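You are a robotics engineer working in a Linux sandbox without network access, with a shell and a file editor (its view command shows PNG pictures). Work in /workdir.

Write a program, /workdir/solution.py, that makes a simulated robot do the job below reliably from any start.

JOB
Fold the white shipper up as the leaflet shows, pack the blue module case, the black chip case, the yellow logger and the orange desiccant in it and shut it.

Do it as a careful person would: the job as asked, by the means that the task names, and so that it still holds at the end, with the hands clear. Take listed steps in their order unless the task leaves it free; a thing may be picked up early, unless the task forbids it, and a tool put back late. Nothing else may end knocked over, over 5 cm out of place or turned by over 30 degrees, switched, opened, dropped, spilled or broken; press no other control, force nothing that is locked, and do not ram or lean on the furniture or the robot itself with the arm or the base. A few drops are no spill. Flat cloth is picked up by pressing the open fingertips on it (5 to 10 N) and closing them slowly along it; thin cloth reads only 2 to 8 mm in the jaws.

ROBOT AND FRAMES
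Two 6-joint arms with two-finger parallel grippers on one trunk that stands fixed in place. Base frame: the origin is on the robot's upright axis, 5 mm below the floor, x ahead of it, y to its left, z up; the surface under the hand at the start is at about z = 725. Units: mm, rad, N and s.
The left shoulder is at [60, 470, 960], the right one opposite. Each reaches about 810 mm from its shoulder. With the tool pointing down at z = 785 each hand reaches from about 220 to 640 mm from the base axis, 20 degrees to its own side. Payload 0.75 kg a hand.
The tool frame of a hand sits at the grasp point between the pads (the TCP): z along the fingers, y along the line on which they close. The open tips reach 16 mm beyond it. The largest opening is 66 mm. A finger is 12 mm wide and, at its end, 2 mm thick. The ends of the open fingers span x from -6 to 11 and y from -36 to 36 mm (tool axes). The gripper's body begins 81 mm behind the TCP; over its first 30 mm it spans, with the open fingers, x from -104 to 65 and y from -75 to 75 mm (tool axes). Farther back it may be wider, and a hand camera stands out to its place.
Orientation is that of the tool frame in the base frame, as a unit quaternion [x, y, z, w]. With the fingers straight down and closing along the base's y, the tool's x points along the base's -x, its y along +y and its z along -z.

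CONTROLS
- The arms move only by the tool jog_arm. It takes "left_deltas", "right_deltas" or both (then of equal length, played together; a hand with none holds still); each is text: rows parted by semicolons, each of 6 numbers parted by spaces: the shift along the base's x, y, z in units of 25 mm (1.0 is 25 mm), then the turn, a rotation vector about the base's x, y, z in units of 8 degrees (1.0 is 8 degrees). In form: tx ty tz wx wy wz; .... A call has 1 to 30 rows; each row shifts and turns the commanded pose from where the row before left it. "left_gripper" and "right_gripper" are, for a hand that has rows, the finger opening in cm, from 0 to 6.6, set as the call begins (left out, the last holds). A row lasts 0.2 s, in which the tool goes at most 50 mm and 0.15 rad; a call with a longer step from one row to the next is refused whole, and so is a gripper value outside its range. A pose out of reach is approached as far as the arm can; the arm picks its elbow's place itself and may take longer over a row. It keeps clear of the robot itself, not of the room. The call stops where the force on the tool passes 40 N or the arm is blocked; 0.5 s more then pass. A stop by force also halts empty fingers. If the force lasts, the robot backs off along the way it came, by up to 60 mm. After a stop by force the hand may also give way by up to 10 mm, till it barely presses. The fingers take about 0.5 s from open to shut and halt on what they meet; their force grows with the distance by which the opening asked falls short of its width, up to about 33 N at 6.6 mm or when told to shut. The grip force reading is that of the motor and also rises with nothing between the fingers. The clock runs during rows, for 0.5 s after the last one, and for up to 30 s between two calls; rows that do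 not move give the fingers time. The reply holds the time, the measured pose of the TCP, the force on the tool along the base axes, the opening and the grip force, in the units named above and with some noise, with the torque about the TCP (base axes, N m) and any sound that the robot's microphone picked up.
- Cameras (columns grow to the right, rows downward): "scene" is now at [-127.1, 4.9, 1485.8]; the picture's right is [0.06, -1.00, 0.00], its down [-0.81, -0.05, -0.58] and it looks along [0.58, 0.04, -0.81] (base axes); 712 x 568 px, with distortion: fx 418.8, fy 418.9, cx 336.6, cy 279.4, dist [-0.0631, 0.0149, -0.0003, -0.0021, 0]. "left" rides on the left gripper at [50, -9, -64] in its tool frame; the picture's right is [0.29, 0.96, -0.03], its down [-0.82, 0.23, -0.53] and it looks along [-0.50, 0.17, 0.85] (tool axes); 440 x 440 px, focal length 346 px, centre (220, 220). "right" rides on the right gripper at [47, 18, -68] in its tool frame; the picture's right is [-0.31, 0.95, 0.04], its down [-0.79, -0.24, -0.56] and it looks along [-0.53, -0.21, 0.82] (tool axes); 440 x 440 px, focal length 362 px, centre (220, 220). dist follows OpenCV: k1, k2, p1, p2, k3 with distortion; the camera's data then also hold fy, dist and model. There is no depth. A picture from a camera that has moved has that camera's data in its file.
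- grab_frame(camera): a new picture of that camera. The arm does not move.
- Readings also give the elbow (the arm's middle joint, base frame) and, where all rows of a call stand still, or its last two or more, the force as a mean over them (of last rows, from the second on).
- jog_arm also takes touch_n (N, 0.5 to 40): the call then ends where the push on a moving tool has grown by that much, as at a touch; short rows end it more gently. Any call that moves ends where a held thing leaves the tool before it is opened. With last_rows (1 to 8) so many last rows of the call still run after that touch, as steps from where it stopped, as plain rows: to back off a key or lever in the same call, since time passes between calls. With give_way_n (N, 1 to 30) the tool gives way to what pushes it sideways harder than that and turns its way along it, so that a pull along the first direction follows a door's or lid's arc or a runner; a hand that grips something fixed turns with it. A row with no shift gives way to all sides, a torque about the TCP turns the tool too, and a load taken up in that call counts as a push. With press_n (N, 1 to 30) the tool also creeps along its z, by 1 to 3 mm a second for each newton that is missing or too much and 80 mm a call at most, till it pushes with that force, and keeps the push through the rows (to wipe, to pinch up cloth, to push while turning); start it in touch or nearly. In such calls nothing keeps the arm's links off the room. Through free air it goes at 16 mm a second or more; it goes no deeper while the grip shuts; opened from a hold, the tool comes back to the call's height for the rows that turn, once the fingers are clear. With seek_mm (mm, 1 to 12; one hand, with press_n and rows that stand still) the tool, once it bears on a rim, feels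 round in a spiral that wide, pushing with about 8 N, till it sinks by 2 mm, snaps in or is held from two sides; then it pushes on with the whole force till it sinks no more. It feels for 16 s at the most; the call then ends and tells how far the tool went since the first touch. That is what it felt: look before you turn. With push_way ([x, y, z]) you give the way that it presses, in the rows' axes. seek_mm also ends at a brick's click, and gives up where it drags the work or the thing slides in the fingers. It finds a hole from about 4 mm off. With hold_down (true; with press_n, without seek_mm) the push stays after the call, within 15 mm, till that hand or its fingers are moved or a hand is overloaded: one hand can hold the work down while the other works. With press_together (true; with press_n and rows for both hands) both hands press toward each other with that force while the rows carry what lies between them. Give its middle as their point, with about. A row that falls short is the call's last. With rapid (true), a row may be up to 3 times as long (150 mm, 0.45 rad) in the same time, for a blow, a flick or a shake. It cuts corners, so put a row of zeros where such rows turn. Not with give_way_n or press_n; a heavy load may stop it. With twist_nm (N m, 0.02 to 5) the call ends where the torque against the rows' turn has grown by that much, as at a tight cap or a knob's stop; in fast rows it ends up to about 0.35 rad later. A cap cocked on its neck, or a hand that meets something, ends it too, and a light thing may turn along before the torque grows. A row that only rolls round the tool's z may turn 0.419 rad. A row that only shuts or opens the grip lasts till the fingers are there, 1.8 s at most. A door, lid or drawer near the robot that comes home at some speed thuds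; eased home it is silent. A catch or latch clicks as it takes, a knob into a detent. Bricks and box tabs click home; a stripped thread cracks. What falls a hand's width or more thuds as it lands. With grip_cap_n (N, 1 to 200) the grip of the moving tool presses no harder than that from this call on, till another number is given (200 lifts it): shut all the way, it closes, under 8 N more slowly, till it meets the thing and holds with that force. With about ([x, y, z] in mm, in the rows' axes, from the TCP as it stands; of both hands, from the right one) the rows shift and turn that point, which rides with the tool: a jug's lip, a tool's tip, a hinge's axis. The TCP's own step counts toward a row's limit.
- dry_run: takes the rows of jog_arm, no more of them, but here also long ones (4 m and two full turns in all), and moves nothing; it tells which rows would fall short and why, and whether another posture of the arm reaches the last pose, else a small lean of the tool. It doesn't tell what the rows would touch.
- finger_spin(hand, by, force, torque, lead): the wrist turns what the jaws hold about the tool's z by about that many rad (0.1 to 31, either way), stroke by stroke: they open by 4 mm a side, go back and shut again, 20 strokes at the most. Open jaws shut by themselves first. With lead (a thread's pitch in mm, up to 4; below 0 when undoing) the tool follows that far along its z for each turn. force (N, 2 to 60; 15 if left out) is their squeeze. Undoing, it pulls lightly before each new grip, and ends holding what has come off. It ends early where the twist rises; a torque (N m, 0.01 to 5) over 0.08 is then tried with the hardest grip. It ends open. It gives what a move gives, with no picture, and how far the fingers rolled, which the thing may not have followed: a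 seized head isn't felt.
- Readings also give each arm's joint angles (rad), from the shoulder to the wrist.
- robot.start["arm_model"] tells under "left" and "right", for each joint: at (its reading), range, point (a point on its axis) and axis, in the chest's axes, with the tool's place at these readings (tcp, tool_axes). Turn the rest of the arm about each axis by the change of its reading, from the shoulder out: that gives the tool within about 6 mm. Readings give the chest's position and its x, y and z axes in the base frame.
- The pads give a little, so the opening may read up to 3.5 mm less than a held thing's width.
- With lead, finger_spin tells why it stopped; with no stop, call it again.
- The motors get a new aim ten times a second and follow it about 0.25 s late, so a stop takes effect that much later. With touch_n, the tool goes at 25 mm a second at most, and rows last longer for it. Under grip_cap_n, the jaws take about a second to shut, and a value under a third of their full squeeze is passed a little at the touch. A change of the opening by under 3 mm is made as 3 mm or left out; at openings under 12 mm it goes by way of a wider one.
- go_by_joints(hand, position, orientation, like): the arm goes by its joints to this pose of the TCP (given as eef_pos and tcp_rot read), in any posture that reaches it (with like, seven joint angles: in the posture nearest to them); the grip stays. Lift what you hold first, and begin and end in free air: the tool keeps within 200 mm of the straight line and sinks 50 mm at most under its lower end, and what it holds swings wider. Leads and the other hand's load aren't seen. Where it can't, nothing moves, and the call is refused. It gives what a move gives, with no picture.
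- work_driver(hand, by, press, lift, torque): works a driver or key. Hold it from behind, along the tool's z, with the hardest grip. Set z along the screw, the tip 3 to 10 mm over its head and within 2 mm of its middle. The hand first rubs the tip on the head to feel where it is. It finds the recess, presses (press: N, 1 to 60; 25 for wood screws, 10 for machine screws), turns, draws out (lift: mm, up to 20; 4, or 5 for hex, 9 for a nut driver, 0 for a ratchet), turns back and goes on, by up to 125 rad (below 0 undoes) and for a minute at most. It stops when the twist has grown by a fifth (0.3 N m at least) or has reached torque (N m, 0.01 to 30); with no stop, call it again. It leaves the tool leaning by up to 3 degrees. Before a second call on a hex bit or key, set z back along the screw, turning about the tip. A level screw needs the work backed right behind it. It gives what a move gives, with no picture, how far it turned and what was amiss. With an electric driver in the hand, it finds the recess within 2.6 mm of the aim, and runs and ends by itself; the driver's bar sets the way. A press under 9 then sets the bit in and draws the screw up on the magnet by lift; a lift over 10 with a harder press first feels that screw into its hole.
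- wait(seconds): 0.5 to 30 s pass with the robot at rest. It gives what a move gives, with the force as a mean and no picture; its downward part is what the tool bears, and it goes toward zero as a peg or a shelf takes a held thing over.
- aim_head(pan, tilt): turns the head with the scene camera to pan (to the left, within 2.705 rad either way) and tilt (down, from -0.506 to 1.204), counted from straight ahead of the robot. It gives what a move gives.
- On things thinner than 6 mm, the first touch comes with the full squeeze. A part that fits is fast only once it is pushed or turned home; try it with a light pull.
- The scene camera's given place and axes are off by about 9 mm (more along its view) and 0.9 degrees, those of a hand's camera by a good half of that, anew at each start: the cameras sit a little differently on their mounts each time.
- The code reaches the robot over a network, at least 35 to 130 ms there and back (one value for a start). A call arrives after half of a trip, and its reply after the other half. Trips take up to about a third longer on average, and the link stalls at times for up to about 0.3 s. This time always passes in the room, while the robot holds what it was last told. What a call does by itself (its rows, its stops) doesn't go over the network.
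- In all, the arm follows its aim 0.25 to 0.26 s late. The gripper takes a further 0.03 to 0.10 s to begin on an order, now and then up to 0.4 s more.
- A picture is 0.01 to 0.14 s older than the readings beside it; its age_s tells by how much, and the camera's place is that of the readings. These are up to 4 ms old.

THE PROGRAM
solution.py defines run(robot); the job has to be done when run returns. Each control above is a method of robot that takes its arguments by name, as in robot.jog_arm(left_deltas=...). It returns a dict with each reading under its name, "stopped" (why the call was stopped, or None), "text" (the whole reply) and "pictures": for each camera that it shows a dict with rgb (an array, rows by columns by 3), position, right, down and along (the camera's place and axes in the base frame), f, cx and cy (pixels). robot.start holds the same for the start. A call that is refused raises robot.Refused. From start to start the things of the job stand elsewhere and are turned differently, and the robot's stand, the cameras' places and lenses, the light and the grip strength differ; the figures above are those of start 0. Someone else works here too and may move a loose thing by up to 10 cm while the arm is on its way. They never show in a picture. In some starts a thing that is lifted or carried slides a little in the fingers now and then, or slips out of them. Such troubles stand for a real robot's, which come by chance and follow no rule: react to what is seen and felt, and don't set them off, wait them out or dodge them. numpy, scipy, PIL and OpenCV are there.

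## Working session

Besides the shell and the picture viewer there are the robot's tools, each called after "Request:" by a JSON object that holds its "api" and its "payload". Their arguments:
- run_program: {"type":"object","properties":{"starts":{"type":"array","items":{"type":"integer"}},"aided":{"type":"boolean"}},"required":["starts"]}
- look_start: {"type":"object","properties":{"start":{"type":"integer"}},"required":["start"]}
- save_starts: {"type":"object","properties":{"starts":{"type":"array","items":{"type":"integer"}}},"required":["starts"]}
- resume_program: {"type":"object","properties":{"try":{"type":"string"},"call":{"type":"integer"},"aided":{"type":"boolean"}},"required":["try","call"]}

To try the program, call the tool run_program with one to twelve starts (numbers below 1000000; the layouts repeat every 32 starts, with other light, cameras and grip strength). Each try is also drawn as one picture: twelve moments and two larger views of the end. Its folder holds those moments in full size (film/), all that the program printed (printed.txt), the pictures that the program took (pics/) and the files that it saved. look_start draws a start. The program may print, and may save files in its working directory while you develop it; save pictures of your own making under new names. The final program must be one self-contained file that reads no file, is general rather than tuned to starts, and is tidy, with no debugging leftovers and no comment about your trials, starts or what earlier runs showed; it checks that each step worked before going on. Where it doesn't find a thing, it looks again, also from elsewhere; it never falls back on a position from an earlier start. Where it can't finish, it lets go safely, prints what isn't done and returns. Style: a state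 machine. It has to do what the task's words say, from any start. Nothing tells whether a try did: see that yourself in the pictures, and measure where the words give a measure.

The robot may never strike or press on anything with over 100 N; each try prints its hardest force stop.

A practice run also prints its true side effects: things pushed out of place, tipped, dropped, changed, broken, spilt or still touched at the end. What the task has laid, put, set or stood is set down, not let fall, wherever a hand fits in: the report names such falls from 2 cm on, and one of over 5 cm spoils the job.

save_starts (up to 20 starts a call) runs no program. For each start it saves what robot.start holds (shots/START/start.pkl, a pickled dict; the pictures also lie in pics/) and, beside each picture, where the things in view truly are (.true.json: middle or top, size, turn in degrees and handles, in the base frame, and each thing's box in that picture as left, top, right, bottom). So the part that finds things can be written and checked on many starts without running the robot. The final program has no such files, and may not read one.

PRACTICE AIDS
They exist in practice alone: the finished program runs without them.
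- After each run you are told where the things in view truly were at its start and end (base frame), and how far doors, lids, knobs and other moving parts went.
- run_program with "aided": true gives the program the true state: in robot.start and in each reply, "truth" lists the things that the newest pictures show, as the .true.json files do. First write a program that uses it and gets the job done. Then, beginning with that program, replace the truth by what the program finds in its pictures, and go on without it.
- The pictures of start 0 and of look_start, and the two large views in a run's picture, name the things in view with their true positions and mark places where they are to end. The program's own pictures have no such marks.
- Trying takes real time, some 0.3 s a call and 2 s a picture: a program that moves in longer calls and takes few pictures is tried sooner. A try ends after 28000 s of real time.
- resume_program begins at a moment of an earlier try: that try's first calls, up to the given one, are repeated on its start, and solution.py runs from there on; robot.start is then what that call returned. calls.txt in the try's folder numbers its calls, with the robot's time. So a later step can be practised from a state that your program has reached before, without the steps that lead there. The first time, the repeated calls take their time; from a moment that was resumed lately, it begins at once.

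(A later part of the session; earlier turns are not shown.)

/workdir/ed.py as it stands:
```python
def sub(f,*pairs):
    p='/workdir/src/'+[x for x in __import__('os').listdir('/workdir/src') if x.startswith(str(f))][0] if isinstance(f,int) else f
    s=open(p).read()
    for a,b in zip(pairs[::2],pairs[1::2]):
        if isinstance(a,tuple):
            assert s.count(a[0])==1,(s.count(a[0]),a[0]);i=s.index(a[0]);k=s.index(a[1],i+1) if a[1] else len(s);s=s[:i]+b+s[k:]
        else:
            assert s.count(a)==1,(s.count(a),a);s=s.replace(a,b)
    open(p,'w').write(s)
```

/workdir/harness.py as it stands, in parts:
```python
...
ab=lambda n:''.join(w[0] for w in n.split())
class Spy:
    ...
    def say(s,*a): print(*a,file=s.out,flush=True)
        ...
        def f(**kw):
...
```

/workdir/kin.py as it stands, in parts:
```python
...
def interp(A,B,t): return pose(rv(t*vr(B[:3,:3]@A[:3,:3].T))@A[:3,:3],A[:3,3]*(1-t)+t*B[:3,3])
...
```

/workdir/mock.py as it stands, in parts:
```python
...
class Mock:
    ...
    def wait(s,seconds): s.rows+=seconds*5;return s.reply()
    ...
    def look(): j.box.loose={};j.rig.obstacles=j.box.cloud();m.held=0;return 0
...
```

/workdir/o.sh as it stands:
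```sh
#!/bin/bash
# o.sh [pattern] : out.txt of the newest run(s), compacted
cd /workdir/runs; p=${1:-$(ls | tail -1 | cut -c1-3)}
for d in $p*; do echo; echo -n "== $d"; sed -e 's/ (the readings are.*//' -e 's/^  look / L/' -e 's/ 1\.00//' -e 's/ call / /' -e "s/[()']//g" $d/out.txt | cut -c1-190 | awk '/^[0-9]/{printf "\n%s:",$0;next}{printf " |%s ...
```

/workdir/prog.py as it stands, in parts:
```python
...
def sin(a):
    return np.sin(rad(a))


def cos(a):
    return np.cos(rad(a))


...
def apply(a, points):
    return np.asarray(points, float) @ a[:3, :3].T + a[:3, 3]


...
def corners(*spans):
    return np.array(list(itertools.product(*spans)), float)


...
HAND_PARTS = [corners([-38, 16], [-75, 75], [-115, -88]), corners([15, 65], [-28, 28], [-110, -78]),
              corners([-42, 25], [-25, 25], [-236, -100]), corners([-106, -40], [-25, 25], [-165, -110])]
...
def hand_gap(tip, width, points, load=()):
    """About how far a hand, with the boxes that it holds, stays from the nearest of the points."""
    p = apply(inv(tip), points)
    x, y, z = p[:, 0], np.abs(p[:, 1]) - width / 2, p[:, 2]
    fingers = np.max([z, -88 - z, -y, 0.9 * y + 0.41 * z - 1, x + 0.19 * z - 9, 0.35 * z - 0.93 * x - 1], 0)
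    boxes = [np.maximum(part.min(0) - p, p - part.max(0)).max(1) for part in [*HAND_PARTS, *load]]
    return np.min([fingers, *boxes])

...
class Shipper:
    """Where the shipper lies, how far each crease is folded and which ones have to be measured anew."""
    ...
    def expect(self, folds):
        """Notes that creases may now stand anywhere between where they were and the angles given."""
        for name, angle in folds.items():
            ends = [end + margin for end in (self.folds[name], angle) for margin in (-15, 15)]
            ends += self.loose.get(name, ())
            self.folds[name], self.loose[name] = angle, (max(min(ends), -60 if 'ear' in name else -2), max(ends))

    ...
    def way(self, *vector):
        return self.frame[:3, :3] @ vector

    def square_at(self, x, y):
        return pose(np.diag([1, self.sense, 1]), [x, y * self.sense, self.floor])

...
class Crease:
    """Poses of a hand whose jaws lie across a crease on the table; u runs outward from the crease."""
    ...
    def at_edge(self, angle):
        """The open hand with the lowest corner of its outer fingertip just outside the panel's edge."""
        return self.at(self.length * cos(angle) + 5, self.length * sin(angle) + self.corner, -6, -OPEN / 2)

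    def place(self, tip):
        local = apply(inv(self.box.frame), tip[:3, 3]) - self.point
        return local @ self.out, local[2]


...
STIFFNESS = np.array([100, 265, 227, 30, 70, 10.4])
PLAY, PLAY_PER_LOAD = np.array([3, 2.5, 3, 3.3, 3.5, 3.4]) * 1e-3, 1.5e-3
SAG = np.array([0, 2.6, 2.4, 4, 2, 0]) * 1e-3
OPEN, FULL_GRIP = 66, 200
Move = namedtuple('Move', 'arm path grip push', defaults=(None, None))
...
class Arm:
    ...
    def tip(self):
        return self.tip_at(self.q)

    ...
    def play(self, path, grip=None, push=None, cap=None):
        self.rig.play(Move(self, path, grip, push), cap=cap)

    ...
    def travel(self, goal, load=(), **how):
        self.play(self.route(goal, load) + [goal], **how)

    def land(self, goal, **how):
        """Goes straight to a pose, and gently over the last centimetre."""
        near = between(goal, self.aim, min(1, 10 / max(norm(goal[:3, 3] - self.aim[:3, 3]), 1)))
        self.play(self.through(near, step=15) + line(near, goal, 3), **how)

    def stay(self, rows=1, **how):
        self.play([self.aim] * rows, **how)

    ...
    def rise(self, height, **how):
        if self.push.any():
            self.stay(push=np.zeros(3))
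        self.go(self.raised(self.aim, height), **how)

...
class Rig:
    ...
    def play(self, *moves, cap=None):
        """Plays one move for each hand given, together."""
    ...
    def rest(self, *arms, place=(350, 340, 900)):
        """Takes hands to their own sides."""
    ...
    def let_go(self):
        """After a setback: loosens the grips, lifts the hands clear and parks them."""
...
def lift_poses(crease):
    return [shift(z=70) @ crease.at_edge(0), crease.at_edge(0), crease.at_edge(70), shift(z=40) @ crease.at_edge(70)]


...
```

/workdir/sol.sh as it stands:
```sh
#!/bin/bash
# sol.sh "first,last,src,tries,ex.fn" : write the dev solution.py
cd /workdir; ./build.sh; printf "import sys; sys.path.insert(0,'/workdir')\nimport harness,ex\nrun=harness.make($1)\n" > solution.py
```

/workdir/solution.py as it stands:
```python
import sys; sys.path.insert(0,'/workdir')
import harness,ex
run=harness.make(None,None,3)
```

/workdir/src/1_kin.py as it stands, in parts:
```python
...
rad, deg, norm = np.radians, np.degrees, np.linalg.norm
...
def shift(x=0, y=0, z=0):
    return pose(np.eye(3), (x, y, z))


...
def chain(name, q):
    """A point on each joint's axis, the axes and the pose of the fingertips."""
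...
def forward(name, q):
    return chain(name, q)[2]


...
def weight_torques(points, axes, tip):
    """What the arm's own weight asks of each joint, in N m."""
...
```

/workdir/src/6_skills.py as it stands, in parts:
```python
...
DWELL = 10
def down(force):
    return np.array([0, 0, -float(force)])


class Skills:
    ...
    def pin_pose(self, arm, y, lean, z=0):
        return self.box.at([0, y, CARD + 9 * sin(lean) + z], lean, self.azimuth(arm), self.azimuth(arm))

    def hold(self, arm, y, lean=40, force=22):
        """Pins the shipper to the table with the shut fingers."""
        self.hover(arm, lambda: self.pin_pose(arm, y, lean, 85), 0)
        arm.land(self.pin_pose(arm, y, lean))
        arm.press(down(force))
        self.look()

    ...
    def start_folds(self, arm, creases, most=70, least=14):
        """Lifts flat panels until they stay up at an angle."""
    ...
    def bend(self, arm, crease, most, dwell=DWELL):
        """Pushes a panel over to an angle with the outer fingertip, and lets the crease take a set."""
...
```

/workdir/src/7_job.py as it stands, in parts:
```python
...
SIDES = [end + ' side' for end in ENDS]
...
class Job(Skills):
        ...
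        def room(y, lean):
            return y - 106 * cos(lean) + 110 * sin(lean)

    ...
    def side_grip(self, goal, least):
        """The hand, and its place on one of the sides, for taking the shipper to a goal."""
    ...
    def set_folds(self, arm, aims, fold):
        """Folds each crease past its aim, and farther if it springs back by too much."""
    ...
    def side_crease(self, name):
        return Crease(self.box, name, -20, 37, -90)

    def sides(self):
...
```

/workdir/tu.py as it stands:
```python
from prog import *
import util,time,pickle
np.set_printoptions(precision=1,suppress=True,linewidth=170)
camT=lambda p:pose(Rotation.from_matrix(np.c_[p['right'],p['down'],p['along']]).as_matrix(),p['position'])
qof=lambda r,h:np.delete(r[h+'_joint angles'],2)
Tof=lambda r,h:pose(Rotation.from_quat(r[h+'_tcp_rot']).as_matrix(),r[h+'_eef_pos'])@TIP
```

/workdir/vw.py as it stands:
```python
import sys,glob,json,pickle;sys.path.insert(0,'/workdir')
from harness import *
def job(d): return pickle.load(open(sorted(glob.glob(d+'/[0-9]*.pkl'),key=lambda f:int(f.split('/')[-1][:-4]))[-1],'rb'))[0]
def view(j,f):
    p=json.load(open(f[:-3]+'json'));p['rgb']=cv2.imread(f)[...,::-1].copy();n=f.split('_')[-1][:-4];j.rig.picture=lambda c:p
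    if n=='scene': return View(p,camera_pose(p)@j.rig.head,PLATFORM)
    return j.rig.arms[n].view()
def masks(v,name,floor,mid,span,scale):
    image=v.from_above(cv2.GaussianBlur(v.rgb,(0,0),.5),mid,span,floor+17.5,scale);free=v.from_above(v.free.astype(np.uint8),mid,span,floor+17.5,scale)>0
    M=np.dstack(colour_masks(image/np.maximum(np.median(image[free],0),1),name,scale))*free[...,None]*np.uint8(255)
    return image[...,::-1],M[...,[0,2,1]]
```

```bash
cd /workdir; ./o.sh 091 | sed -e 's/stopped in row/row/g; s/; the commanded pose is now the measured one//g; s/stops so far[^|]*//g; s/the force on the tool//g' | cut -c1-420
```

```text
== 091_start10
0 survey:
58 clear:
60 square: | L81 ns=11/12 |  !! 85 [row 6 left hand:  passed its limit at 45 N |  SETBACK 85 row 6 left hand:  passed its limit at 45 N
88 recover: | L102 ns=11
102 clear:
103 square: | L124 ns=31/32 | L136 ns=47
136 sides: | L155 fs=11/11 | L168 fs=36/42 | L194 fs=87/85 ffe=-8/-8 fbe=-16 ns=92/88 nfe=-18/-18 nbe=-18/-18
194 ears: | L208 fs=83/81 ffe=74/78 ns=87/84 nfe=76/78 | L216 fs=80/78 ffe=82/85 | L239 fs=81/78 fbe=89/88 ns=85/82 nbe=89/87
242 front_wall: | L261 fw=0/0 iw=-1 | L274 fw=-0/0 iw=1 | L287 fw=-0/0 iw=1 | L300 fw=14/16 iw=2/-0 | L309 0.82 fw=52/52 wt=27/31 iw=20/18
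309 lock: |  !! 324 [row 1 left hand: the held thing left the tool] |  !! 332 [heard: click, click]
340 wings: |  !! 362 [row 3 right hand:  passed its limit at 47 N |  SETBACK 362 row 3 right hand:  passed its limit at 47 N
365 recover: | L379 fw=29 nw=2
379 clear:
380 square:
382 wings: |  !! 393 [row 5 right hand:  passed its limit at 49 N |  SETBACK 393 row 5 right hand:  passed its limit at 49 N
== 091_start28
0 survey:
58 clear: |  item 62 yello [556. 162.] err [ 0.7 -8.5] -1 [-3.   1.1] |  item 76 orang [340. 190.] err [ 2.7 -6.1] 28 [-0.2 -0.3]
87 square: |  !! 101 [row 4 left hand:  passed its limit at 40 N |  SETBACK 101 row 4 left hand:  passed its limit at 40 N
104 recover: | L118 fs=1
118 clear:
119 square: |  !! 133 [row 4 left hand:  passed its limit at 40 N |  SETBACK 133 row 4 left hand:  passed its limit at 40 N
136 recover: | L150 fs=0
150 clear:
151 square: |  !! 167 [row 8 left hand:  passed its limit at 40 N |  SETBACK 167 row 8 left hand:  passed its limit at 40 N
== 091_start3
0 survey:
58 clear:
73 square: | L94 0.77 ns=5/5 | L107 0.78 ns=17/17 | L120 0.78 ns=29/30 | L125 0.77 | L132 ns=48
132 sides: | L151 fs=24/23 | L176 fs=88/87 ffe=-14/-13 fbe=-16/-13 ns=92/88 nfe=-14/-14 nbe=-15/-14
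176 ears: | L190 fs=83/82 ffe=76/79 ns=88/84 nfe=75/76 | L198 ns=85/81 nfe=83/82 | L221 fs=82/81 fbe=89/88 ns=87/83 nbe=89/87
224 front_wall: | L243 fw=0/0 iw=-1 | L256 fw=0/0 iw=-1 | L269 fw=12/14 iw=4 | L278 fw=55/52 wt=12/30 iw=31/15
278 lock: |  !! 293 [row 1 right hand: the held thing left the tool] |  !! 302 [heard: click, click]
310 wings: | L351 f=28/27 fw=31/30 nw=1/0 |  !! 355 [row 6 left hand:  passed its limit at 41 N |  SETBACK 355 row 6 left hand:  passed its limit at 41 N
358 recover: | L372 nw=1
372 clear:
373 square:
375 wings: |  !! 385 [row 6 left hand:  passed its limit at 47 N |  SETBACK 385 row 6 left hand:  passed its limit at 47 N
388 recover: | L402 nw=1/0
402 clear:
403 square:
405 wings: | L424 nw=4/0 | L437 nw=5/4 | L450 nw=29/29 | L476 f=61/63 fw=90/89 nw=92/87
479 back_wall: | L495 bw=12/13 l=-0/-1 | L506 bw=27 l=2/-2
506 clear:
506 square: | L517 iw=102/86 ns=93
517 pack:
571 shut: | L597 0.76 bw=88 l=88
597 None:
== 091_start39
0 survey:
59 clear:
61 square: | L82 ns=3/4 | L95 ns=25/26 | L107 ns=45/47
107 sides: | L126 fs=31/31 | L150 fs=86/86 ffe=-12/-11 fbe=-16/-11 ns=94/88 nfe=-18/-17 nbe=-24/-17
150 ears: | L164 fs=83/83 ffe=76/79 ns=88/83 nfe=80/80 | L172 fs=80/80 ffe=80/82 | L195 fs=80/81 fbe=88/88 ns=88/83 nbe=90/87
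198 front_wall: | L217 fw=2/0 iw=-6 | L230 fw=4/1 iw=26 | L239 fw=3/1 wt=17/-0 iw=11 |  SETBACK 239 the front wall does not come up [front_wall, 1507]
242 recover:
256 clear:
257 square: | L268 wt=17/-0 iw=11/0 ns=95/89
268 front_wall: | L287 fw=16/18 wt=17/-0 iw=-13/0 ns=95/85 | L296 fw=55/52 wt=10/27 iw=33/20 ns=95/84
296 lock: |  !! 311 [row 1 right hand: the held thing left the tool] |  !! 319 [heard: click, click]
327 wings: | L368 wt=90/82 f=24/23 fw=1/0 nw=3/0 | L392 wt=90/82 fw=23/21 nw=3/0 |  !! 394 ["left hand out of reach, approached as far as the arm can: row 3 row 3: the arm would meet the robots body; short by 10.0 mm and 0.017 rad"] |  SETBACK 394 the left hand falls short [wings, 1561, start_folds, 1150, lift, 1127]
397 recover: |  REFUSED it found no way there; nothing moved |  REFUSED it found no way there; nothing moved |  REFUSED it found no way there; nothing moved
405 clear:
406 square: | L417 wt=90/82 ns=93/89
417 wings: | L436 nw=5/2 | L449 nw=27/26 | L473 f=25/23 fw=91/91 nw=93/87 | L483 f=69/70
486 back_wall: | L502 bw=12/13 l=-0/-1 | L513 0.83 bw=21 l=13
513 clear:
513 square: | L524 bw=21/30 l=13/-2 ns=96
524 pack:
578 shut: | L604 0.70 bw=86 l=72 |  SETBACK 604 the lid does not stay down [shut, 1675]
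== 091_start4
0 survey:
57 clear:
72 square: | L93 ns=11/12 | L106 ns=27/28 | L118 ns=48/50
118 sides: | L137 fs=-0/0 | L150 fs=0/0 | L163 fs=1/1 |  !! 169 [row 3 left hand:  passed its limit at 40 N |  SETBACK 169 row 3 left hand:  passed its limit at 40 N
172 recover: | L186 fs=2
186 clear:
187 square: | L198 ns=48/50
198 sides: | L217 fs=33/32 | L242 fs=85/85 ffe=-7/-7 fbe=-16/-7 ns=93/88 nfe=-15/-13 nbe=-15/-13 | L255 fs=96/96 ffe=-44/-44 fbe=-25/-44
255 ears: | L269 fs=87/87 ffe=79/82 fbe=-25/-44 ns=88/83 nfe=79/79 | L292 fs=81/81 fbe=89/88 ns=86/82 nbe=89/88
295 front_wall: | L314 fw=4/0 iw=31 | L323 fw=4/0 wt=18/-0 iw=15 |  SETBACK 323 the front wall does not come up [front_wall, 1507]
326 recover:
340 clear:
341 square:
343 front_wall: | L358 fw=4/0 wt=20/-0 iw=13/-0 |  SETBACK 358 the front wall does not come up [front_wall, 1507]
== 091_start5
0 survey:
57 clear: |  item 61 black [528. 263.] err [-6.   1.5] 0 [-1.1  4.7]
85 square: | L106 fs=0/0 |  !! 112 [row 3 right hand:  passed its limit at 40 N |  SETBACK 112 row 3 right hand:  passed its limit at 40 N
115 recover: | L129 fs=0
129 clear:
130 square: |  !! 146 [row 10 right hand:  passed its limit at 40 N |  SETBACK 146 row 10 right hand:  passed its limit at 40 N
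149 recover: | L163 fs=0
163 clear:
164 square: | L185 fs=1/0 | L198 0.83 fs=1/0 | L211 0.81 fs=2/1 | L224 0.76 fs=4/2 | L237 0.74 fs=12/11 | L250 0.73 fs=22/24 |  SETBACK 250 the far side does not come up [square, 1441, start_folds, 1148]
```

```bash
cd /workdir; export OMP_NUM_THREADS=1 OPENBLAS_NUM_THREADS=1
cat > lq.py <<'E'
#!/usr/bin/env python3
"""lq.py run: per lift call: finger height error, N and lateral force from wrist deflection"""
import sys,glob;sys.path.insert(0,'/workdir')
from harness import *
def force(h,asked,q,fz,sig=2):
    P,A,T=chain(h,q);J=np.cross(A,T[:3,3]-P)/1000;tau=(asked-q+SAG*weight_torques(P,A,T))*STIFFNESS;k=[0,3,4];w=1/(PLAY*STIFFNESS)[k]
    return np.linalg.lstsq(np.vstack([J[k]*w[:,None],[0,0,1/sig]]),np.r_[tau[k]*w,fz/sig],rcond=None)[0]
if __name__=='__main__':
 for d in sorted(sum((glob.glob(f'/workdir/runs/{a}*') for a in sys.argv[1:]),[])):
  L=pickle.load(open(d+'/log.pkl','rb'));G=[];ln=lambda e:[w for w in e['where'] if w[0]=='lift'][0][1]
  for e in L:
    if any(w[0]=='lift' for w in e['where']) and e['w']>10:
        if not G or ln(e)<ln(G[-1][-1]): G.append([])
        G[-1].append(e)
  for g in G:
    e=g[-1];b=Shipper(e['B']);f=e['flaws'];tip=lambda q:f.root@forward(e['h'],q+f.joints);g=[x for x in g if x['push'].any()]
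    if len(g)<4: continue
    P=lambda c,q:max(c.place(tip(q)@shift(9,s*33,0)) for s in(1,-1))
    c=min((Crease(b,n,0,0,0) for n in ('far side','near side','front wall','far wing','near wing','flap')),key=lambda c:abs(P(c,g[0]['target'])[0]-c.length-5))
    z0=P(c,g[0]['q'])[1];o=[]
    for x in g[1:4]:
        F=force(x['h'],x['asked'],x['q'],x['push'][2]);u,z=P(c,x['q']);o.append('(u%.1f z%.1f N%.0f y%.0f)'%(u-c.length,z-z0,-F@b.way(*c.out),F@b.way(*np.abs(c.axis))))
    print(d[-2:],g[0]['n'],e['h'][0],ab(c.name),'N%.0f'%norm(g[1]['push'][:2]),*o)
E
chmod +x lq.py; ./lq.py 091_start4 091_start3/ ; grep -n -A12 "^HAND_PARTS\|^def hand_parts" src/1_kin.py | head -40; grep -n -A12 "^def tool" src/1_kin.py
```

```text
113:HAND_PARTS = [corners([-38, 16], [-75, 75], [-115, -88]), corners([15, 65], [-28, 28], [-110, -78]),
114-              corners([-42, 25], [-25, 25], [-236, -100]), corners([-106, -40], [-25, 25], [-165, -110])]
115-PLATFORM = [corners([120, 176], [y, y + 150], [795, 835]) for y in range(-600, 600, 150)]
116-Flaws = namedtuple('Flaws', 'root joints seat', defaults=(np.eye(4), np.zeros(6), np.eye(4)))
117-
118-
119-def shoulder(name):
120-    return np.array([60.0, 470 * SIDE[name], 960])
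121-
122-
123-def chain(name, q):
124-    """A point on each joint's axis, the axes and the pose of the fingertips."""
125-    s, root = -SIDE[name], shoulder(name)
--
166:def hand_parts(width):
167-    """The corners of convex pieces that enclose a hand, the fingers first."""
168-    return [(FINGER + [0, width / 2, 0]) * [1, s, 1] for s in (1, -1)] + HAND_PARTS
169-
170-
171-def padded(part, by):
172-    return (part[:, None] + corners(*[[-by, by]] * 3)).reshape(-1, 3)
173-
174-
175-def hand_gap(tip, width, points, load=()):
176-    """About how far a hand, with the boxes that it holds, stays from the nearest of the points."""
177-    p = apply(inv(tip), points)
178-    x, y, z = p[:, 0], np.abs(p[:, 1]) - width / 2, p[:, 2]
94:def tool(place, lean, toward, heading):
95-    """A pose of the fingertips: the wrist leans toward an azimuth, the tool's x has a heading."""
96-    down = rz(rad(heading)) @ np.diag([1, -1, -1])
97-    return pose(turn(rad(lean) * np.array([-sin(toward), cos(toward), 0])) @ down, place)
98-
99-
100-def corners(*spans):
101-    return np.array(list(itertools.product(*spans)), float)
102-
103-
104-# ---------------------------------------------------------------- the arms
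105-
106-SIDE = {'left': 1, 'right': -1}Traceback (most recent call last):
  File "/workdir/./lq.py", line 10, in <module>
    L=pickle.load(open(d+'/log.pkl','rb'));G=[];ln=lambda e:[w for w in e['where'] if w[0]=='lift'][0][1]
                  ~~~~^^^^^^^^^^^^^^^^^^^
NotADirectoryError: [Errno 20] Not a directory: '/workdir/runs/091_start3/0.pkl/log.pkl'
```

```bash
cd /workdir; export OMP_NUM_THREADS=1 OPENBLAS_NUM_THREADS=1; ./lq.py 091_start4 091_start39 091_start5
```

```text
39 72 r ns N16 (u-0.8 z-0.1 N8 y-7) (u-1.4 z0.1 N10 y-4) (u-2.9 z9.5 N8 y-7)
39 85 r ns N18 (u-0.8 z0.3 N14 y-3) (u-2.5 z0.4 N12 y-4) (u-3.7 z7.3 N10 y-7)
39 116 r fs N16 (u1.3 z0.3 N10 y5) (u0.3 z0.5 N9 y6) (u-3.7 z6.4 N11 y6)
39 207 r fw N9 (u0.1 z0.3 N5 y-1) (u0.0 z0.3 N5 y-1) (u-3.3 z24.7 N5 y-1)
39 220 r fw N10 (u-0.2 z-0.0 N6 y-1) (u-0.3 z-0.0 N6 y-1) (u-3.6 z23.5 N5 y-1)
39 277 r fw N9 (u3.4 z-0.1 N9 y1) (u-0.3 z-0.6 N8 y0) (u-2.5 z21.9 N5 y-3)
39 336 l fw N16 (u3.0 z1.1 N10 y-4) (u0.7 z0.7 N8 y-5) (u-4.1 z6.4 N11 y-4)
39 347 l nw N16 (u-6.1 z0.6 N13 y-5) (u-17.2 z0.9 N4 y-1) (u-26.9 z14.2 N7 y-7)
39 358 l f N16 (u0.7 z0.0 N13 y0) (u0.4 z0.0 N12 y0) (u-1.0 z8.4 N12 y-1)
39 371 l fw N18 (u1.5 z0.5 N10 y-6) (u1.4 z0.7 N10 y-5) (u-2.4 z6.5 N11 y-6)
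39 382 l nw N18 (u-16.3 z0.4 N3 y4) (u-24.5 z1.1 N6 y-7) (u-30.5 z16.9 N14 y-16)
39 426 l nw N16 (u-2.3 z0.1 N9 y2) (u-2.8 z-0.3 N11 y-0) (u-3.5 z6.8 N8 y6)
39 439 l nw N18 (u-1.8 z0.3 N11 y3) (u-3.5 z0.5 N9 y5) (u-5.7 z7.5 N10 y5)
t4 83 r ns N16 (u-0.2 z-0.2 N11 y-0) (u-2.5 z0.0 N9 y0) (u-4.4 z8.5 N6 y1)
t4 96 r ns N18 (u-3.5 z0.3 N11 y0) (u-5.1 z0.8 N10 y1) (u-10.9 z13.9 N6 y1)
t4 127 r fs N16 (u0.3 z-0.3 N10 y5) (u-0.4 z-0.7 N8 y7) (u-3.2 z7.2 N11 y5)
t4 140 r fs N18 (u0.6 z-0.1 N12 y5) (u-0.5 z0.3 N10 y6) (u-5.8 z6.3 N12 y6)
t4 153 r fs N14 (u-0.2 z0.2 N10 y4) (u-0.5 z-0.3 N9 y5) (u-2.8 z11.4 N11 y4)
t4 166 r fs N20 (u0.1 z-0.4 N15 y6) (u-0.5 z-0.2 N13 y7) (u-1.8 z2.6 N17 y4)
t4 207 r fs N16 (u0.5 z0.2 N9 y5) (u-0.6 z-0.9 N7 y6) (u-3.4 z8.6 N11 y5)
t4 304 r fw N9 (u3.6 z-0.1 N8 y-0) (u-1.1 z-0.3 N7 y0) (u-2.9 z20.1 N5 y-2)
t5 96 l fs N16 (u0.4 z0.9 N14 y-6) (u-1.5 z0.1 N13 y-8) (u-2.8 z8.9 N14 y-7)
t5 109 l fs N18 (u-0.1 z1.4 N16 y-8) (u-1.0 z1.6 N16 y-5) (u-3.1 z2.7 N17 y-1)
t5 141 l fs N16 (u2.0 z0.1 N15 y-8) (u-1.1 z0.7 N14 y-10) (u-2.3 z9.0 N15 y-9)
t5 175 l fs N16 (u2.1 z1.2 N15 y-1) (u-1.4 z1.1 N14 y-5) (u-8.1 z3.3 N13 y-5)
t5 188 l fs N18 (u-1.4 z1.1 N17 y-5) (u-1.7 z1.2 N16 y-4) (u-11.2 z3.2 N14 y-0)
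t5 201 l fs N14 (u3.9 z0.5 N14 y0) (u-0.5 z-0.4 N12 y1) (u-3.1 z8.4 N12 y0)
t5 214 l fs N20 (u0.0 z-0.1 N18 y0) (u-1.9 z-0.2 N18 y1) (u-7.4 z6.2 N16 y2)
t5 227 l fs N16 (u-1.0 z0.2 N14 y1) (u-1.6 z1.3 N14 y2) (u-4.5 z5.2 N12 y5)
t5 240 l fs N18 (u-3.8 z0.4 N16 y-0) (u-3.2 z0.3 N16 y0) (u-9.1 z13.6 N13 y3)
```

```bash
cd /workdir; export OMP_NUM_THREADS=1 OPENBLAS_NUM_THREADS=1; python3 - <<'E'
from ed import sub
sub(4,('    def press(self, force):','    def rise('),'''    def anchor(self):
        """Makes the pose in which the hand was stopped its aim, so that it pushes just as it is told to."""
        self.target, self.drift = self.q, np.zeros(6)

    def press(self, force):
        """Bears on what the hand is about to touch, with a force that counts from where that stops it."""
        self.stay(3, push=0.6 * force)
        self.play([shift(z=(self.tip - self.aim)[2, 3]) @ self.aim] * 2, push=force)

''')
sub(6,("        inward, pinning, bending =","    def start_folds"),
'''        inward, pinning = -self.box.way(*crease.out), holder.push

        def push(angle):
            along, across = np.interp(angle, (25, 70), (force, force / 2)), min(18 * angle, 200) / crease.length
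            return (along * cos(angle) + across * sin(angle)) * inward + down(along * sin(angle) - across * cos(angle))

        def offset(angle):
            return (arm.tip - crease.at_edge(angle)) @ [0, crease.outer, 0, 1]

        arm.travel(shift(z=70) @ crease.at_edge(0), grip=OPEN)
        arm.land(crease.at_edge(0))
        arm.stay(3, push=down(6))
        floor = offset(0)[2]
        arm.anchor()
        self.box.expect({crease.name: 0.48 * most})
        self.rig.play(Move(arm, [arm.aim] * 4, push=force * inward + down(4)),
                      Move(holder, [holder.aim], push=pinning - 0.55 * force * inward))
        angles = [0, 0, 3, 6, 9, 12, 16, 20, 26, 35, most]
        for start, end in zip(angles, angles[1:]):
            if offset(start) @ inward > 15 + start / 3:
                break
            arm.anchor()
            arm.go(shift(*(crease.at_edge(end) - crease.at_edge(start))[:3, 3] + down(offset(start)[2] - floor)) @ arm.tip,
                   step=2.3, push=push(end) if end else force * inward + down(2))
            if end == 12:
                self.rig.wait(DWELL)
        self.rig.play(Move(arm, [arm.aim], push=down(0)), Move(holder, [holder.aim], push=pinning))
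        arm.rise(40)

''',
"(14, 16, 12, 18, 14, 16, None)","(11, 12, 13, 11, 14, 12, None)",
"2 + force * min(1, 55 / crease.length))","force * min(1, 75 / crease.length))",
'''        arm.press(down(force))
        self.look()''','''        arm.stay(3, push=down(force / 2))
        arm.anchor()
        arm.stay(2, push=down(force))
        self.look()''',"lean=40, force=22","lean=40, force=24")
sub(2,("        self.length, self.joints =","        self.corner ="),"        self.length = ((panel.outline - panel.hinge) @ self.out[:2]).max()\n        self.outer = OPEN / 2 * box.sense * np.sign(self.axes[:, 1] @ self.out)\n",
"sum(self.box.folds[name] / k for k, name in enumerate(self.joints, 1))","self.box.folds[self.name]")
sub(5,"def item_pose(",'''def hands_gap(tip, other):
    """About how far the bodies of two hands are apart."""
    points = [corners(*np.linspace(part.min(0), part.max(0), 5).T) for part in HAND_PARTS]
    return hand_gap(tip, OPEN, apply(other, np.vstack(points)))


def item_pose(''')
sub(7,("        def room(y, lean):","    def side_grip("),'''        for arm, holder in itertools.permutations((self.front, self.back)):
            azimuth = self.azimuth(arm)
            for y in (0, 30, -30, 60, -60):
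                pins = {slant: holder.ease(*[self.pin_pose(holder, y, slant, z) for z in (0, 85)])
                        for slant in (40, 28, 48, 16)}
                for lean in (37, 25, 46, 12):
                    crease = Crease(self.box, name, y + 15 * np.sign(azimuth), lean, azimuth)
                    poses = lift_poses(crease)
                    ease = arm.ease(*poses)
                    for slant in pins:
                        if min(hands_gap(tip, self.pin_pose(holder, y, slant)) for tip in poses) > 14:
                            yield min(ease, pins[slant]), (arm, crease, (holder, y, slant))

''',
"Crease(box, 'near side', -20, 37, -90)","Crease(box, 'near side', 10, 37, -90)","Crease(box, 'far side', -20, 37, -90)","Crease(box, 'far side', 10, 37, -90)","Crease(box, 'near wing', 220, 30, 90)","Crease(box, 'near wing', 197, 30, 90)",
("    def side_crease(","    def sides("),"",
"[self.side_crease(name) for name in SIDES]","[Crease(self.box, name, 10, 37, -90) for name in SIDES]",
"self.bend(self.front, self.side_crease(name), most)","self.bend(self.front, Crease(self.box, name, -20, 37, -90), most)",
("        creases = {name: Crease(self.box, name, *((0","        self.rig.rest()"),'''
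        def crease(name, along):
            return Crease(self.box, name, *((0, 0, 180) if name == 'flap' else (along, 30, 90)))

        self.start_folds(self.back, [crease(name, 197) for name in aims])
        self.set_folds(self.back, aims, lambda name, most: self.bend(self.back, crease(name, 220), most))
''')
E
grep -n "joints\b" src/6_skills.py src/7_job.py
cat > ex.py <<'E'
from harness import *
def a(j,spy):
  """lift all six panels once each, report truth"""
  def go(arm,cs,most=70,least=14):
    try: j.start_folds(arm,cs,most,least)
    except Setback as e: spy.say('  X',spy.n,str(e)[:80]);j.rig.let_go()
  j.hold(j.back,25);go(j.front,[Crease(j.box,n,10,37,-90) for n in SIDES])
  if not j.back.push.any(): j.hold(j.back,25)
  go(j.front,[Crease(j.box,'front wall',0,0,180)],55,9);j.rig.rest()
  j.hold(j.front,170);go(j.back,[Crease(j.box,n,197,30,90) for n in ('far wing','near wing')]+[Crease(j.box,'flap',0,0,180)])
E
python3 - <<'E'
from ed import sub
sub('/workdir/lq.py',"for x in g[1:4]:","for x in [g[k] for k in (2,4,6,8,10) if k<len(g)]:","x['push'][2]);u,z","x['push'][2],6);u,z","'(u%.1f z%.1f N%.0f y%.0f)'%(u-c.length,z-z0,-F@b.way(*c.out),F@b.way(*np.abs(c.axis)))","'(%.0f %.1f N%.0f y%.0f z%.0f)'%(u-np.sqrt(max(0,c.length**2-(z-z0)**2)),z-z0,-F@b.way(*c.out),F@b.way(*np.abs(c.axis)),F[2])","len(g)<4","len(g)<2")
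E
./sol.sh "None,'sides',2,ex.a"; python3 mock.py 2>&1 | cut -c1-150 | grep "[{(]"
```

```text
    floor = offset(0)[2]
    return (arm.tip - crease.at_edge(angle)) @ [0, crease.outer, 0, 1]
    floor = offset(0)[2]
    return (arm.tip - crease.at_edge(angle)) @ [0, crease.outer, 0, 1]
    floor = offset(0)[2]
    return (arm.tip - crease.at_edge(angle)) @ [0, crease.outer, 0, 1]
    floor = offset(0)[2]
    return (arm.tip - crease.at_edge(angle)) @ [0, crease.outer, 0, 1]
    floor = offset(0)[2]
    return (arm.tip - crease.at_edge(angle)) @ [0, crease.outer, 0, 1]
    floor = offset(0)[2]
    return (arm.tip - crease.at_edge(angle)) @ [0, crease.outer, 0, 1]
    floor = offset(0)[2]
    return (arm.tip - crease.at_edge(angle)) @ [0, crease.outer, 0, 1]
    floor = offset(0)[2]
    return (arm.tip - crease.at_edge(angle)) @ [0, crease.outer, 0, 1]
    floor = offset(0)[2]
    return (arm.tip - crease.at_edge(angle)) @ [0, crease.outer, 0, 1]
    floor = offset(0)[2]
    return (arm.tip - crease.at_edge(angle)) @ [0, crease.outer, 0, 1]
    floor = offset(0)[2]
    return (arm.tip - crease.at_edge(angle)) @ [0, crease.outer, 0, 1]
    floor = offset(0)[2]
    return (arm.tip - crease.at_edge(angle)) @ [0, crease.outer, 0, 1]
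    floor = offset(0)[2]
    return (arm.tip - crease.at_edge(angle)) @ [0, crease.outer, 0, 1]
    floor = offset(0)[2]
    return (arm.tip - crease.at_edge(angle)) @ [0, crease.outer, 0, 1]
    floor = offset(0)[2]
    return (arm.tip - crease.at_edge(angle)) @ [0, crease.outer, 0, 1]
    floor = offset(0)[2]
    return (arm.tip - crease.at_edge(angle)) @ [0, crease.outer, 0, 1]
    floor = offset(0)[2]
    return (arm.tip - crease.at_edge(angle)) @ [0, crease.outer, 0, 1]
    floor = offset(0)[2]
    return (arm.tip - crease.at_edge(angle)) @ [0, crease.outer, 0, 1]
    floor = offset(0)[2]
    return (arm.tip - crease.at_edge(angle)) @ [0, crease.outer, 0, 1]
    floor = offset(0)[2]
    return (arm.tip - crease.at_edge(angle)) @ [0, crease.outer, 0, 1]
    floor = offset(0)[2]
    return (arm.tip - crease.at_edge(angle)) @ [0, crease.outer, 0, 1]
    floor = offset(0)[2]
    return (arm.tip - crease.at_edge(angle)) @ [0, crease.outer, 0, 1]
    floor = offset(0)[2]
    return (arm.tip - crease.at_edge(angle)) @ [0, crease.outer, 0, 1]
    floor = offset(0)[2]
    return (arm.tip - crease.at_edge(angle)) @ [0, crease.outer, 0, 1]
    floor = offset(0)[2]
    return (arm.tip - crease.at_edge(angle)) @ [0, crease.outer, 0, 1]
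    floor = offset(0)[2]
    return (arm.tip - crease.at_edge(angle)) @ [0, crease.outer, 0, 1]
    floor = offset(0)[2]
    return (arm.tip - crease.at_edge(angle)) @ [0, crease.outer, 0, 1]
    floor = offset(0)[2]
    return (arm.tip - crease.at_edge(angle)) @ [0, crease.outer, 0, 1]
    floor = offset(0)[2]
    return (arm.tip - crease.at_edge(angle)) @ [0, crease.outer, 0, 1]
    floor = offset(0)[2]
    return (arm.tip - crease.at_edge(angle)) @ [0, crease.outer, 0, 1]
    floor = offset(0)[2]
    return (arm.tip - crease.at_edge(angle)) @ [0, crease.outer, 0, 1]
    floor = offset(0)[2]
    return (arm.tip - crease.at_edge(angle)) @ [0, crease.outer, 0, 1]Traceback (most recent call last):
  File "<stdin>", line 50, in <module>
  File "/workdir/ed.py", line 6, in sub
    assert s.count(a[0])==1,(s.count(a[0]),a[0]);i=s.index(a[0]);k=s.index(a[1],i+1) if a[1] else len(s);s=s[:i]+b+s[k:]
           ^^^^^^^^^^^^^^^^
AssertionError: (2, '        self.length, self.joints =')
```

```bash
cd /workdir; export OMP_NUM_THREADS=1 OPENBLAS_NUM_THREADS=1; python3 - <<'E'
from ed import sub
sub(2,("        self.length, self.joints = ((","        self.corner ="),"        self.length = ((panel.outline - panel.hinge) @ self.out[:2]).max()\n        self.outer = OPEN / 2 * box.sense * np.sign(self.axes[:, 1] @ self.out)\n",
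"sum(self.box.folds[name] / k for k, name in enumerate(self.joints, 1))","self.box.folds[self.name]")
sub(5,"def item_pose(",'''def hands_gap(tip, other):
    """About how far the bodies of two hands are apart."""
    points = [corners(*np.linspace(part.min(0), part.max(0), 5).T) for part in HAND_PARTS]
    return hand_gap(tip, OPEN, apply(other, np.vstack(points)))


def item_pose(''')
sub(7,("        def room(y, lean):","    def side_grip("),'''        for arm, holder in itertools.permutations((self.front, self.back)):
            azimuth = self.azimuth(arm)
            for y in (0, 30, -30, 60, -60):
                pins = {slant: holder.ease(*[self.pin_pose(holder, y, slant, z) for z in (0, 85)])
                        for slant in (40, 28, 48, 16)}
                for lean in (37, 25, 46, 12):
                    crease = Crease(self.box, name, y + 15 * np.sign(azimuth), lean, azimuth)
                    poses = lift_poses(crease)
                    ease = arm.ease(*poses)
                    for slant in pins:
                        if min(hands_gap(tip, self.pin_pose(holder, y, slant)) for tip in poses) > 14:
                            yield min(ease, pins[slant]), (arm, crease, (holder, y, slant))

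''',
"Crease(box, 'near side', -20, 37, -90)","Crease(box, 'near side', 10, 37, -90)","Crease(box, 'far side', -20, 37, -90)","Crease(box, 'far side', 10, 37, -90)","Crease(box, 'near wing', 220, 30, 90)","Crease(box, 'near wing', 197, 30, 90)",
("    def side_crease(","    def sides("),"",
"[self.side_crease(name) for name in SIDES]","[Crease(self.box, name, 10, 37, -90) for name in SIDES]",
"self.bend(self.front, self.side_crease(name), most)","self.bend(self.front, Crease(self.box, name, -20, 37, -90), most)",
("        creases = {name: Crease(self.box, name, *((0","        self.rig.rest()"),'''
        def crease(name, along):
            return Crease(self.box, name, *((0, 0, 180) if name == 'flap' else (along, 30, 90)))

        self.start_folds(self.back, [crease(name, 197) for name in aims])
        self.set_folds(self.back, aims, lambda name, most: self.bend(self.back, crease(name, 220), most))
''')
E
./sol.sh "None,'sides',2,ex.a"; tail -n +51 mock.py | cut -c1-260; python3 mock.py 2>&1 | cut -c1-150 | grep "[{(]" | head -20
```

```text
    except Setback as e: out.append(('SETBACK',n,str(e),[f.lineno for f in traceback.extract_tb(e.__traceback__) if f.filename.endswith('prog.py')][:4]))
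    except Exception: out.append(traceback.format_exc()[-400:])
    lim=dict(row=.03,arms=5,body=-2,q5=.12,q3=.5,lim=0)
    return ' '.join(map(str,[i,*out,*[f'{k}:{v[0]}@{v[1]}'.replace(' ','') for k,v in m.worst.items() if v[0]<lim[k]]]))
if __name__=='__main__':
    with Pool(2) as p:
        for o in p.imap(one,list(map(int,sys.argv[1:])) or range(32)): print(o,flush=True)
0 412,-57 t(arm, crease, most, force * min(1, 75 / crease.length))
    if offset(start) @ inward > 15 + start / 3:
ValueError: matmul: Input operand 1 has a mismatch in its core dimension 0, with gufunc signature (n?,k),(k,m?)->(n?,m?) (size 3 is different from 4)
1 416,-57 t(arm, crease, most, force * min(1, 75 / crease.length))
    if offset(start) @ inward > 15 + start / 3:
ValueError: matmul: Input operand 1 has a mismatch in its core dimension 0, with gufunc signature (n?,k),(k,m?)->(n?,m?) (size 3 is different from 4)
2 412,-57 blu yel t(arm, crease, most, force * min(1, 75 / crease.length))
    if offset(start) @ inward > 15 + start / 3:
ValueError: matmul: Input operand 1 has a mismatch in its core dimension 0, with gufunc signature (n?,k),(k,m?)->(n?,m?) (size 3 is different from 4)
3 428,-67 yel ora t(arm, crease, most, force * min(1, 75 / crease.length))
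    if offset(start) @ inward > 15 + start / 3:
ValueError: matmul: Input operand 1 has a mismatch in its core dimension 0, with gufunc signature (n?,k),(k,m?)->(n?,m?) (size 3 is different from 4)
4 420,-67 bla t(arm, crease, most, force * min(1, 75 / crease.length))
    if offset(start) @ inward > 15 + start / 3:
ValueError: matmul: Input operand 1 has a mismatch in its core dimension 0, with gufunc signature (n?,k),(k,m?)->(n?,m?) (size 3 is different from 4)
5 416,-57 bla ora t(arm, crease, most, force * min(1, 75 / crease.length))
    if offset(start) @ inward > 15 + start / 3:
ValueError: matmul: Input operand 1 has a mismatch in its core dimension 0, with gufunc signature (n?,k),(k,m?)->(n?,m?) (size 3 is different from 4)
6 412,-57 t(arm, crease, most, force * min(1, 75 / crease.length))
    if offset(start) @ inward > 15 + start / 3:
```

```bash
cd /workdir; export OMP_NUM_THREADS=1 OPENBLAS_NUM_THREADS=1; sed -i 's/return (arm.tip - crease.at_edge(angle)) @ \[0/return (arm.tip - crease.at_edge(angle))[:3] @ [0/' src/6_skills.py; ./sol.sh "None,'sides',2,ex.a"; python3 mock.py 2>&1 | cut -c1-150 | grep "[:(]" | head -12
```

```text
0 412,-57 arms:-0.8@[1579,1170]
1 416,-57 arms:-1@[1579,1170]
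2 412,-57 blu yel arms:-2@[1579,1170]
3 428,-67 yel ora arms:0.05@[1579,1170]
4 420,-67 bla arms:-0.43@[1579,1170]
5 416,-57 bla ora arms:-0.66@[1579,1170]
6 412,-57 arms:-1@[1579,1170]
7 412,-57 arms:-2@[1579,1170]
8 420,-67 bla arms:0.06@[1579,1170]
9 412,-57 arms:-1@[1579,1170]
10 420,67 ora arms:-2@[1579,1170]
11 412,-67 yel arms:-3@[1579,1170]
```

```bash
cd /workdir; export OMP_NUM_THREADS=1 OPENBLAS_NUM_THREADS=1; python3 - <<'E'
from vw import *
j=job('runs/091_start3');j.box.frame=j.box.square_at(412,-57)
for along in (197,210,220):
  for lean in (30,38,44):
    o=[]
    for n in ('far wing','near wing'):
      c=Crease(j.box,n,along,lean,90);o+=[[round(hands_gap(t,j.pin_pose(j.front,170,40))) for t in lift_poses(c)],round(j.back.ease(*lift_poses(c)),2)]
    print(along,lean,*o)
for n in SIDES:
  c=Crease(j.box,n,10,37,-90);print([round(hands_gap(t,j.pin_pose(j.back,25,40))) for t in lift_poses(c)],round(j.front.ease(*lift_poses(c)),2))
E
python3 mock.py 2>&1 | cut -c1-150 | sed 's/arms:[-0-9.]*@.1579,1170.//' | grep "[:(]" | head -12; sed -n 1579p prog.py
```

```text
197 30 [28, 38, 29, 26] 1 [28, 38, 29, 26] 0.29
197 38 [36, 56, 38, 34] 1 [36, 56, 38, 34] 0.78
197 44 [42, 63, 44, 39] 1 [42, 63, 44, 39] 0.61
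210 30 [37, 51, 39, 39] 1 [37, 51, 39, 39] 0.35
210 38 [46, 67, 45, 46] 1 [46, 67, 45, 46] 0.85
210 44 [54, 72, 49, 51] 1 [54, 72, 49, 51] 0.41
220 30 [44, 60, 45, 44] 1 [44, 60, 45, 44] 0.4
220 38 [52, 72, 47, 55] 1 [52, 72, 47, 55] 0.85
220 44 [62, 74, 56, 60] 1 [62, 74, 56, 60] 0.26
[32, 43, 24, 20] 0.59
[32, 43, 24, 20] 0.58
        self.start_folds(self.back, [crease(name, 197) for name in aims])
```

```bash
cd /workdir; export OMP_NUM_THREADS=1 OPENBLAS_NUM_THREADS=1; python3 - <<'E'
from ed import sub
sub(5,("    return [shift(z=70) @ crease.at_edge(0)","\n"),"    return [crease.at_edge(angle) @ shift(z=-back) for angle, back in ((0, 80), (0, 0), (70, 0), (70, 50))]")
sub(6,"arm.travel(shift(z=70) @ crease.at_edge(0), grip=OPEN)","arm.travel(lift_poses(crease)[0], grip=OPEN)","push=pinning))\n        arm.rise(40)","push=pinning))\n        arm.go(lift_poses(crease)[-1])")
sub(7,"'near wing', 197, 30","'near wing', 197, 37","(along, 30, 90)","(along, lean, 90)","def crease(name, along):","def crease(name, along, lean):","crease(name, 197)","crease(name, 197, 37)","crease(name, 220)","crease(name, 220, 30)")
E
sed -i 's/197,30,90/197,37,90/' ex.py; ./sol.sh "None,'sides',2,ex.a"; python3 mock.py 2>&1 | cut -c1-150 | grep "[:(]" | head -12
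```

```text
(no output)
```

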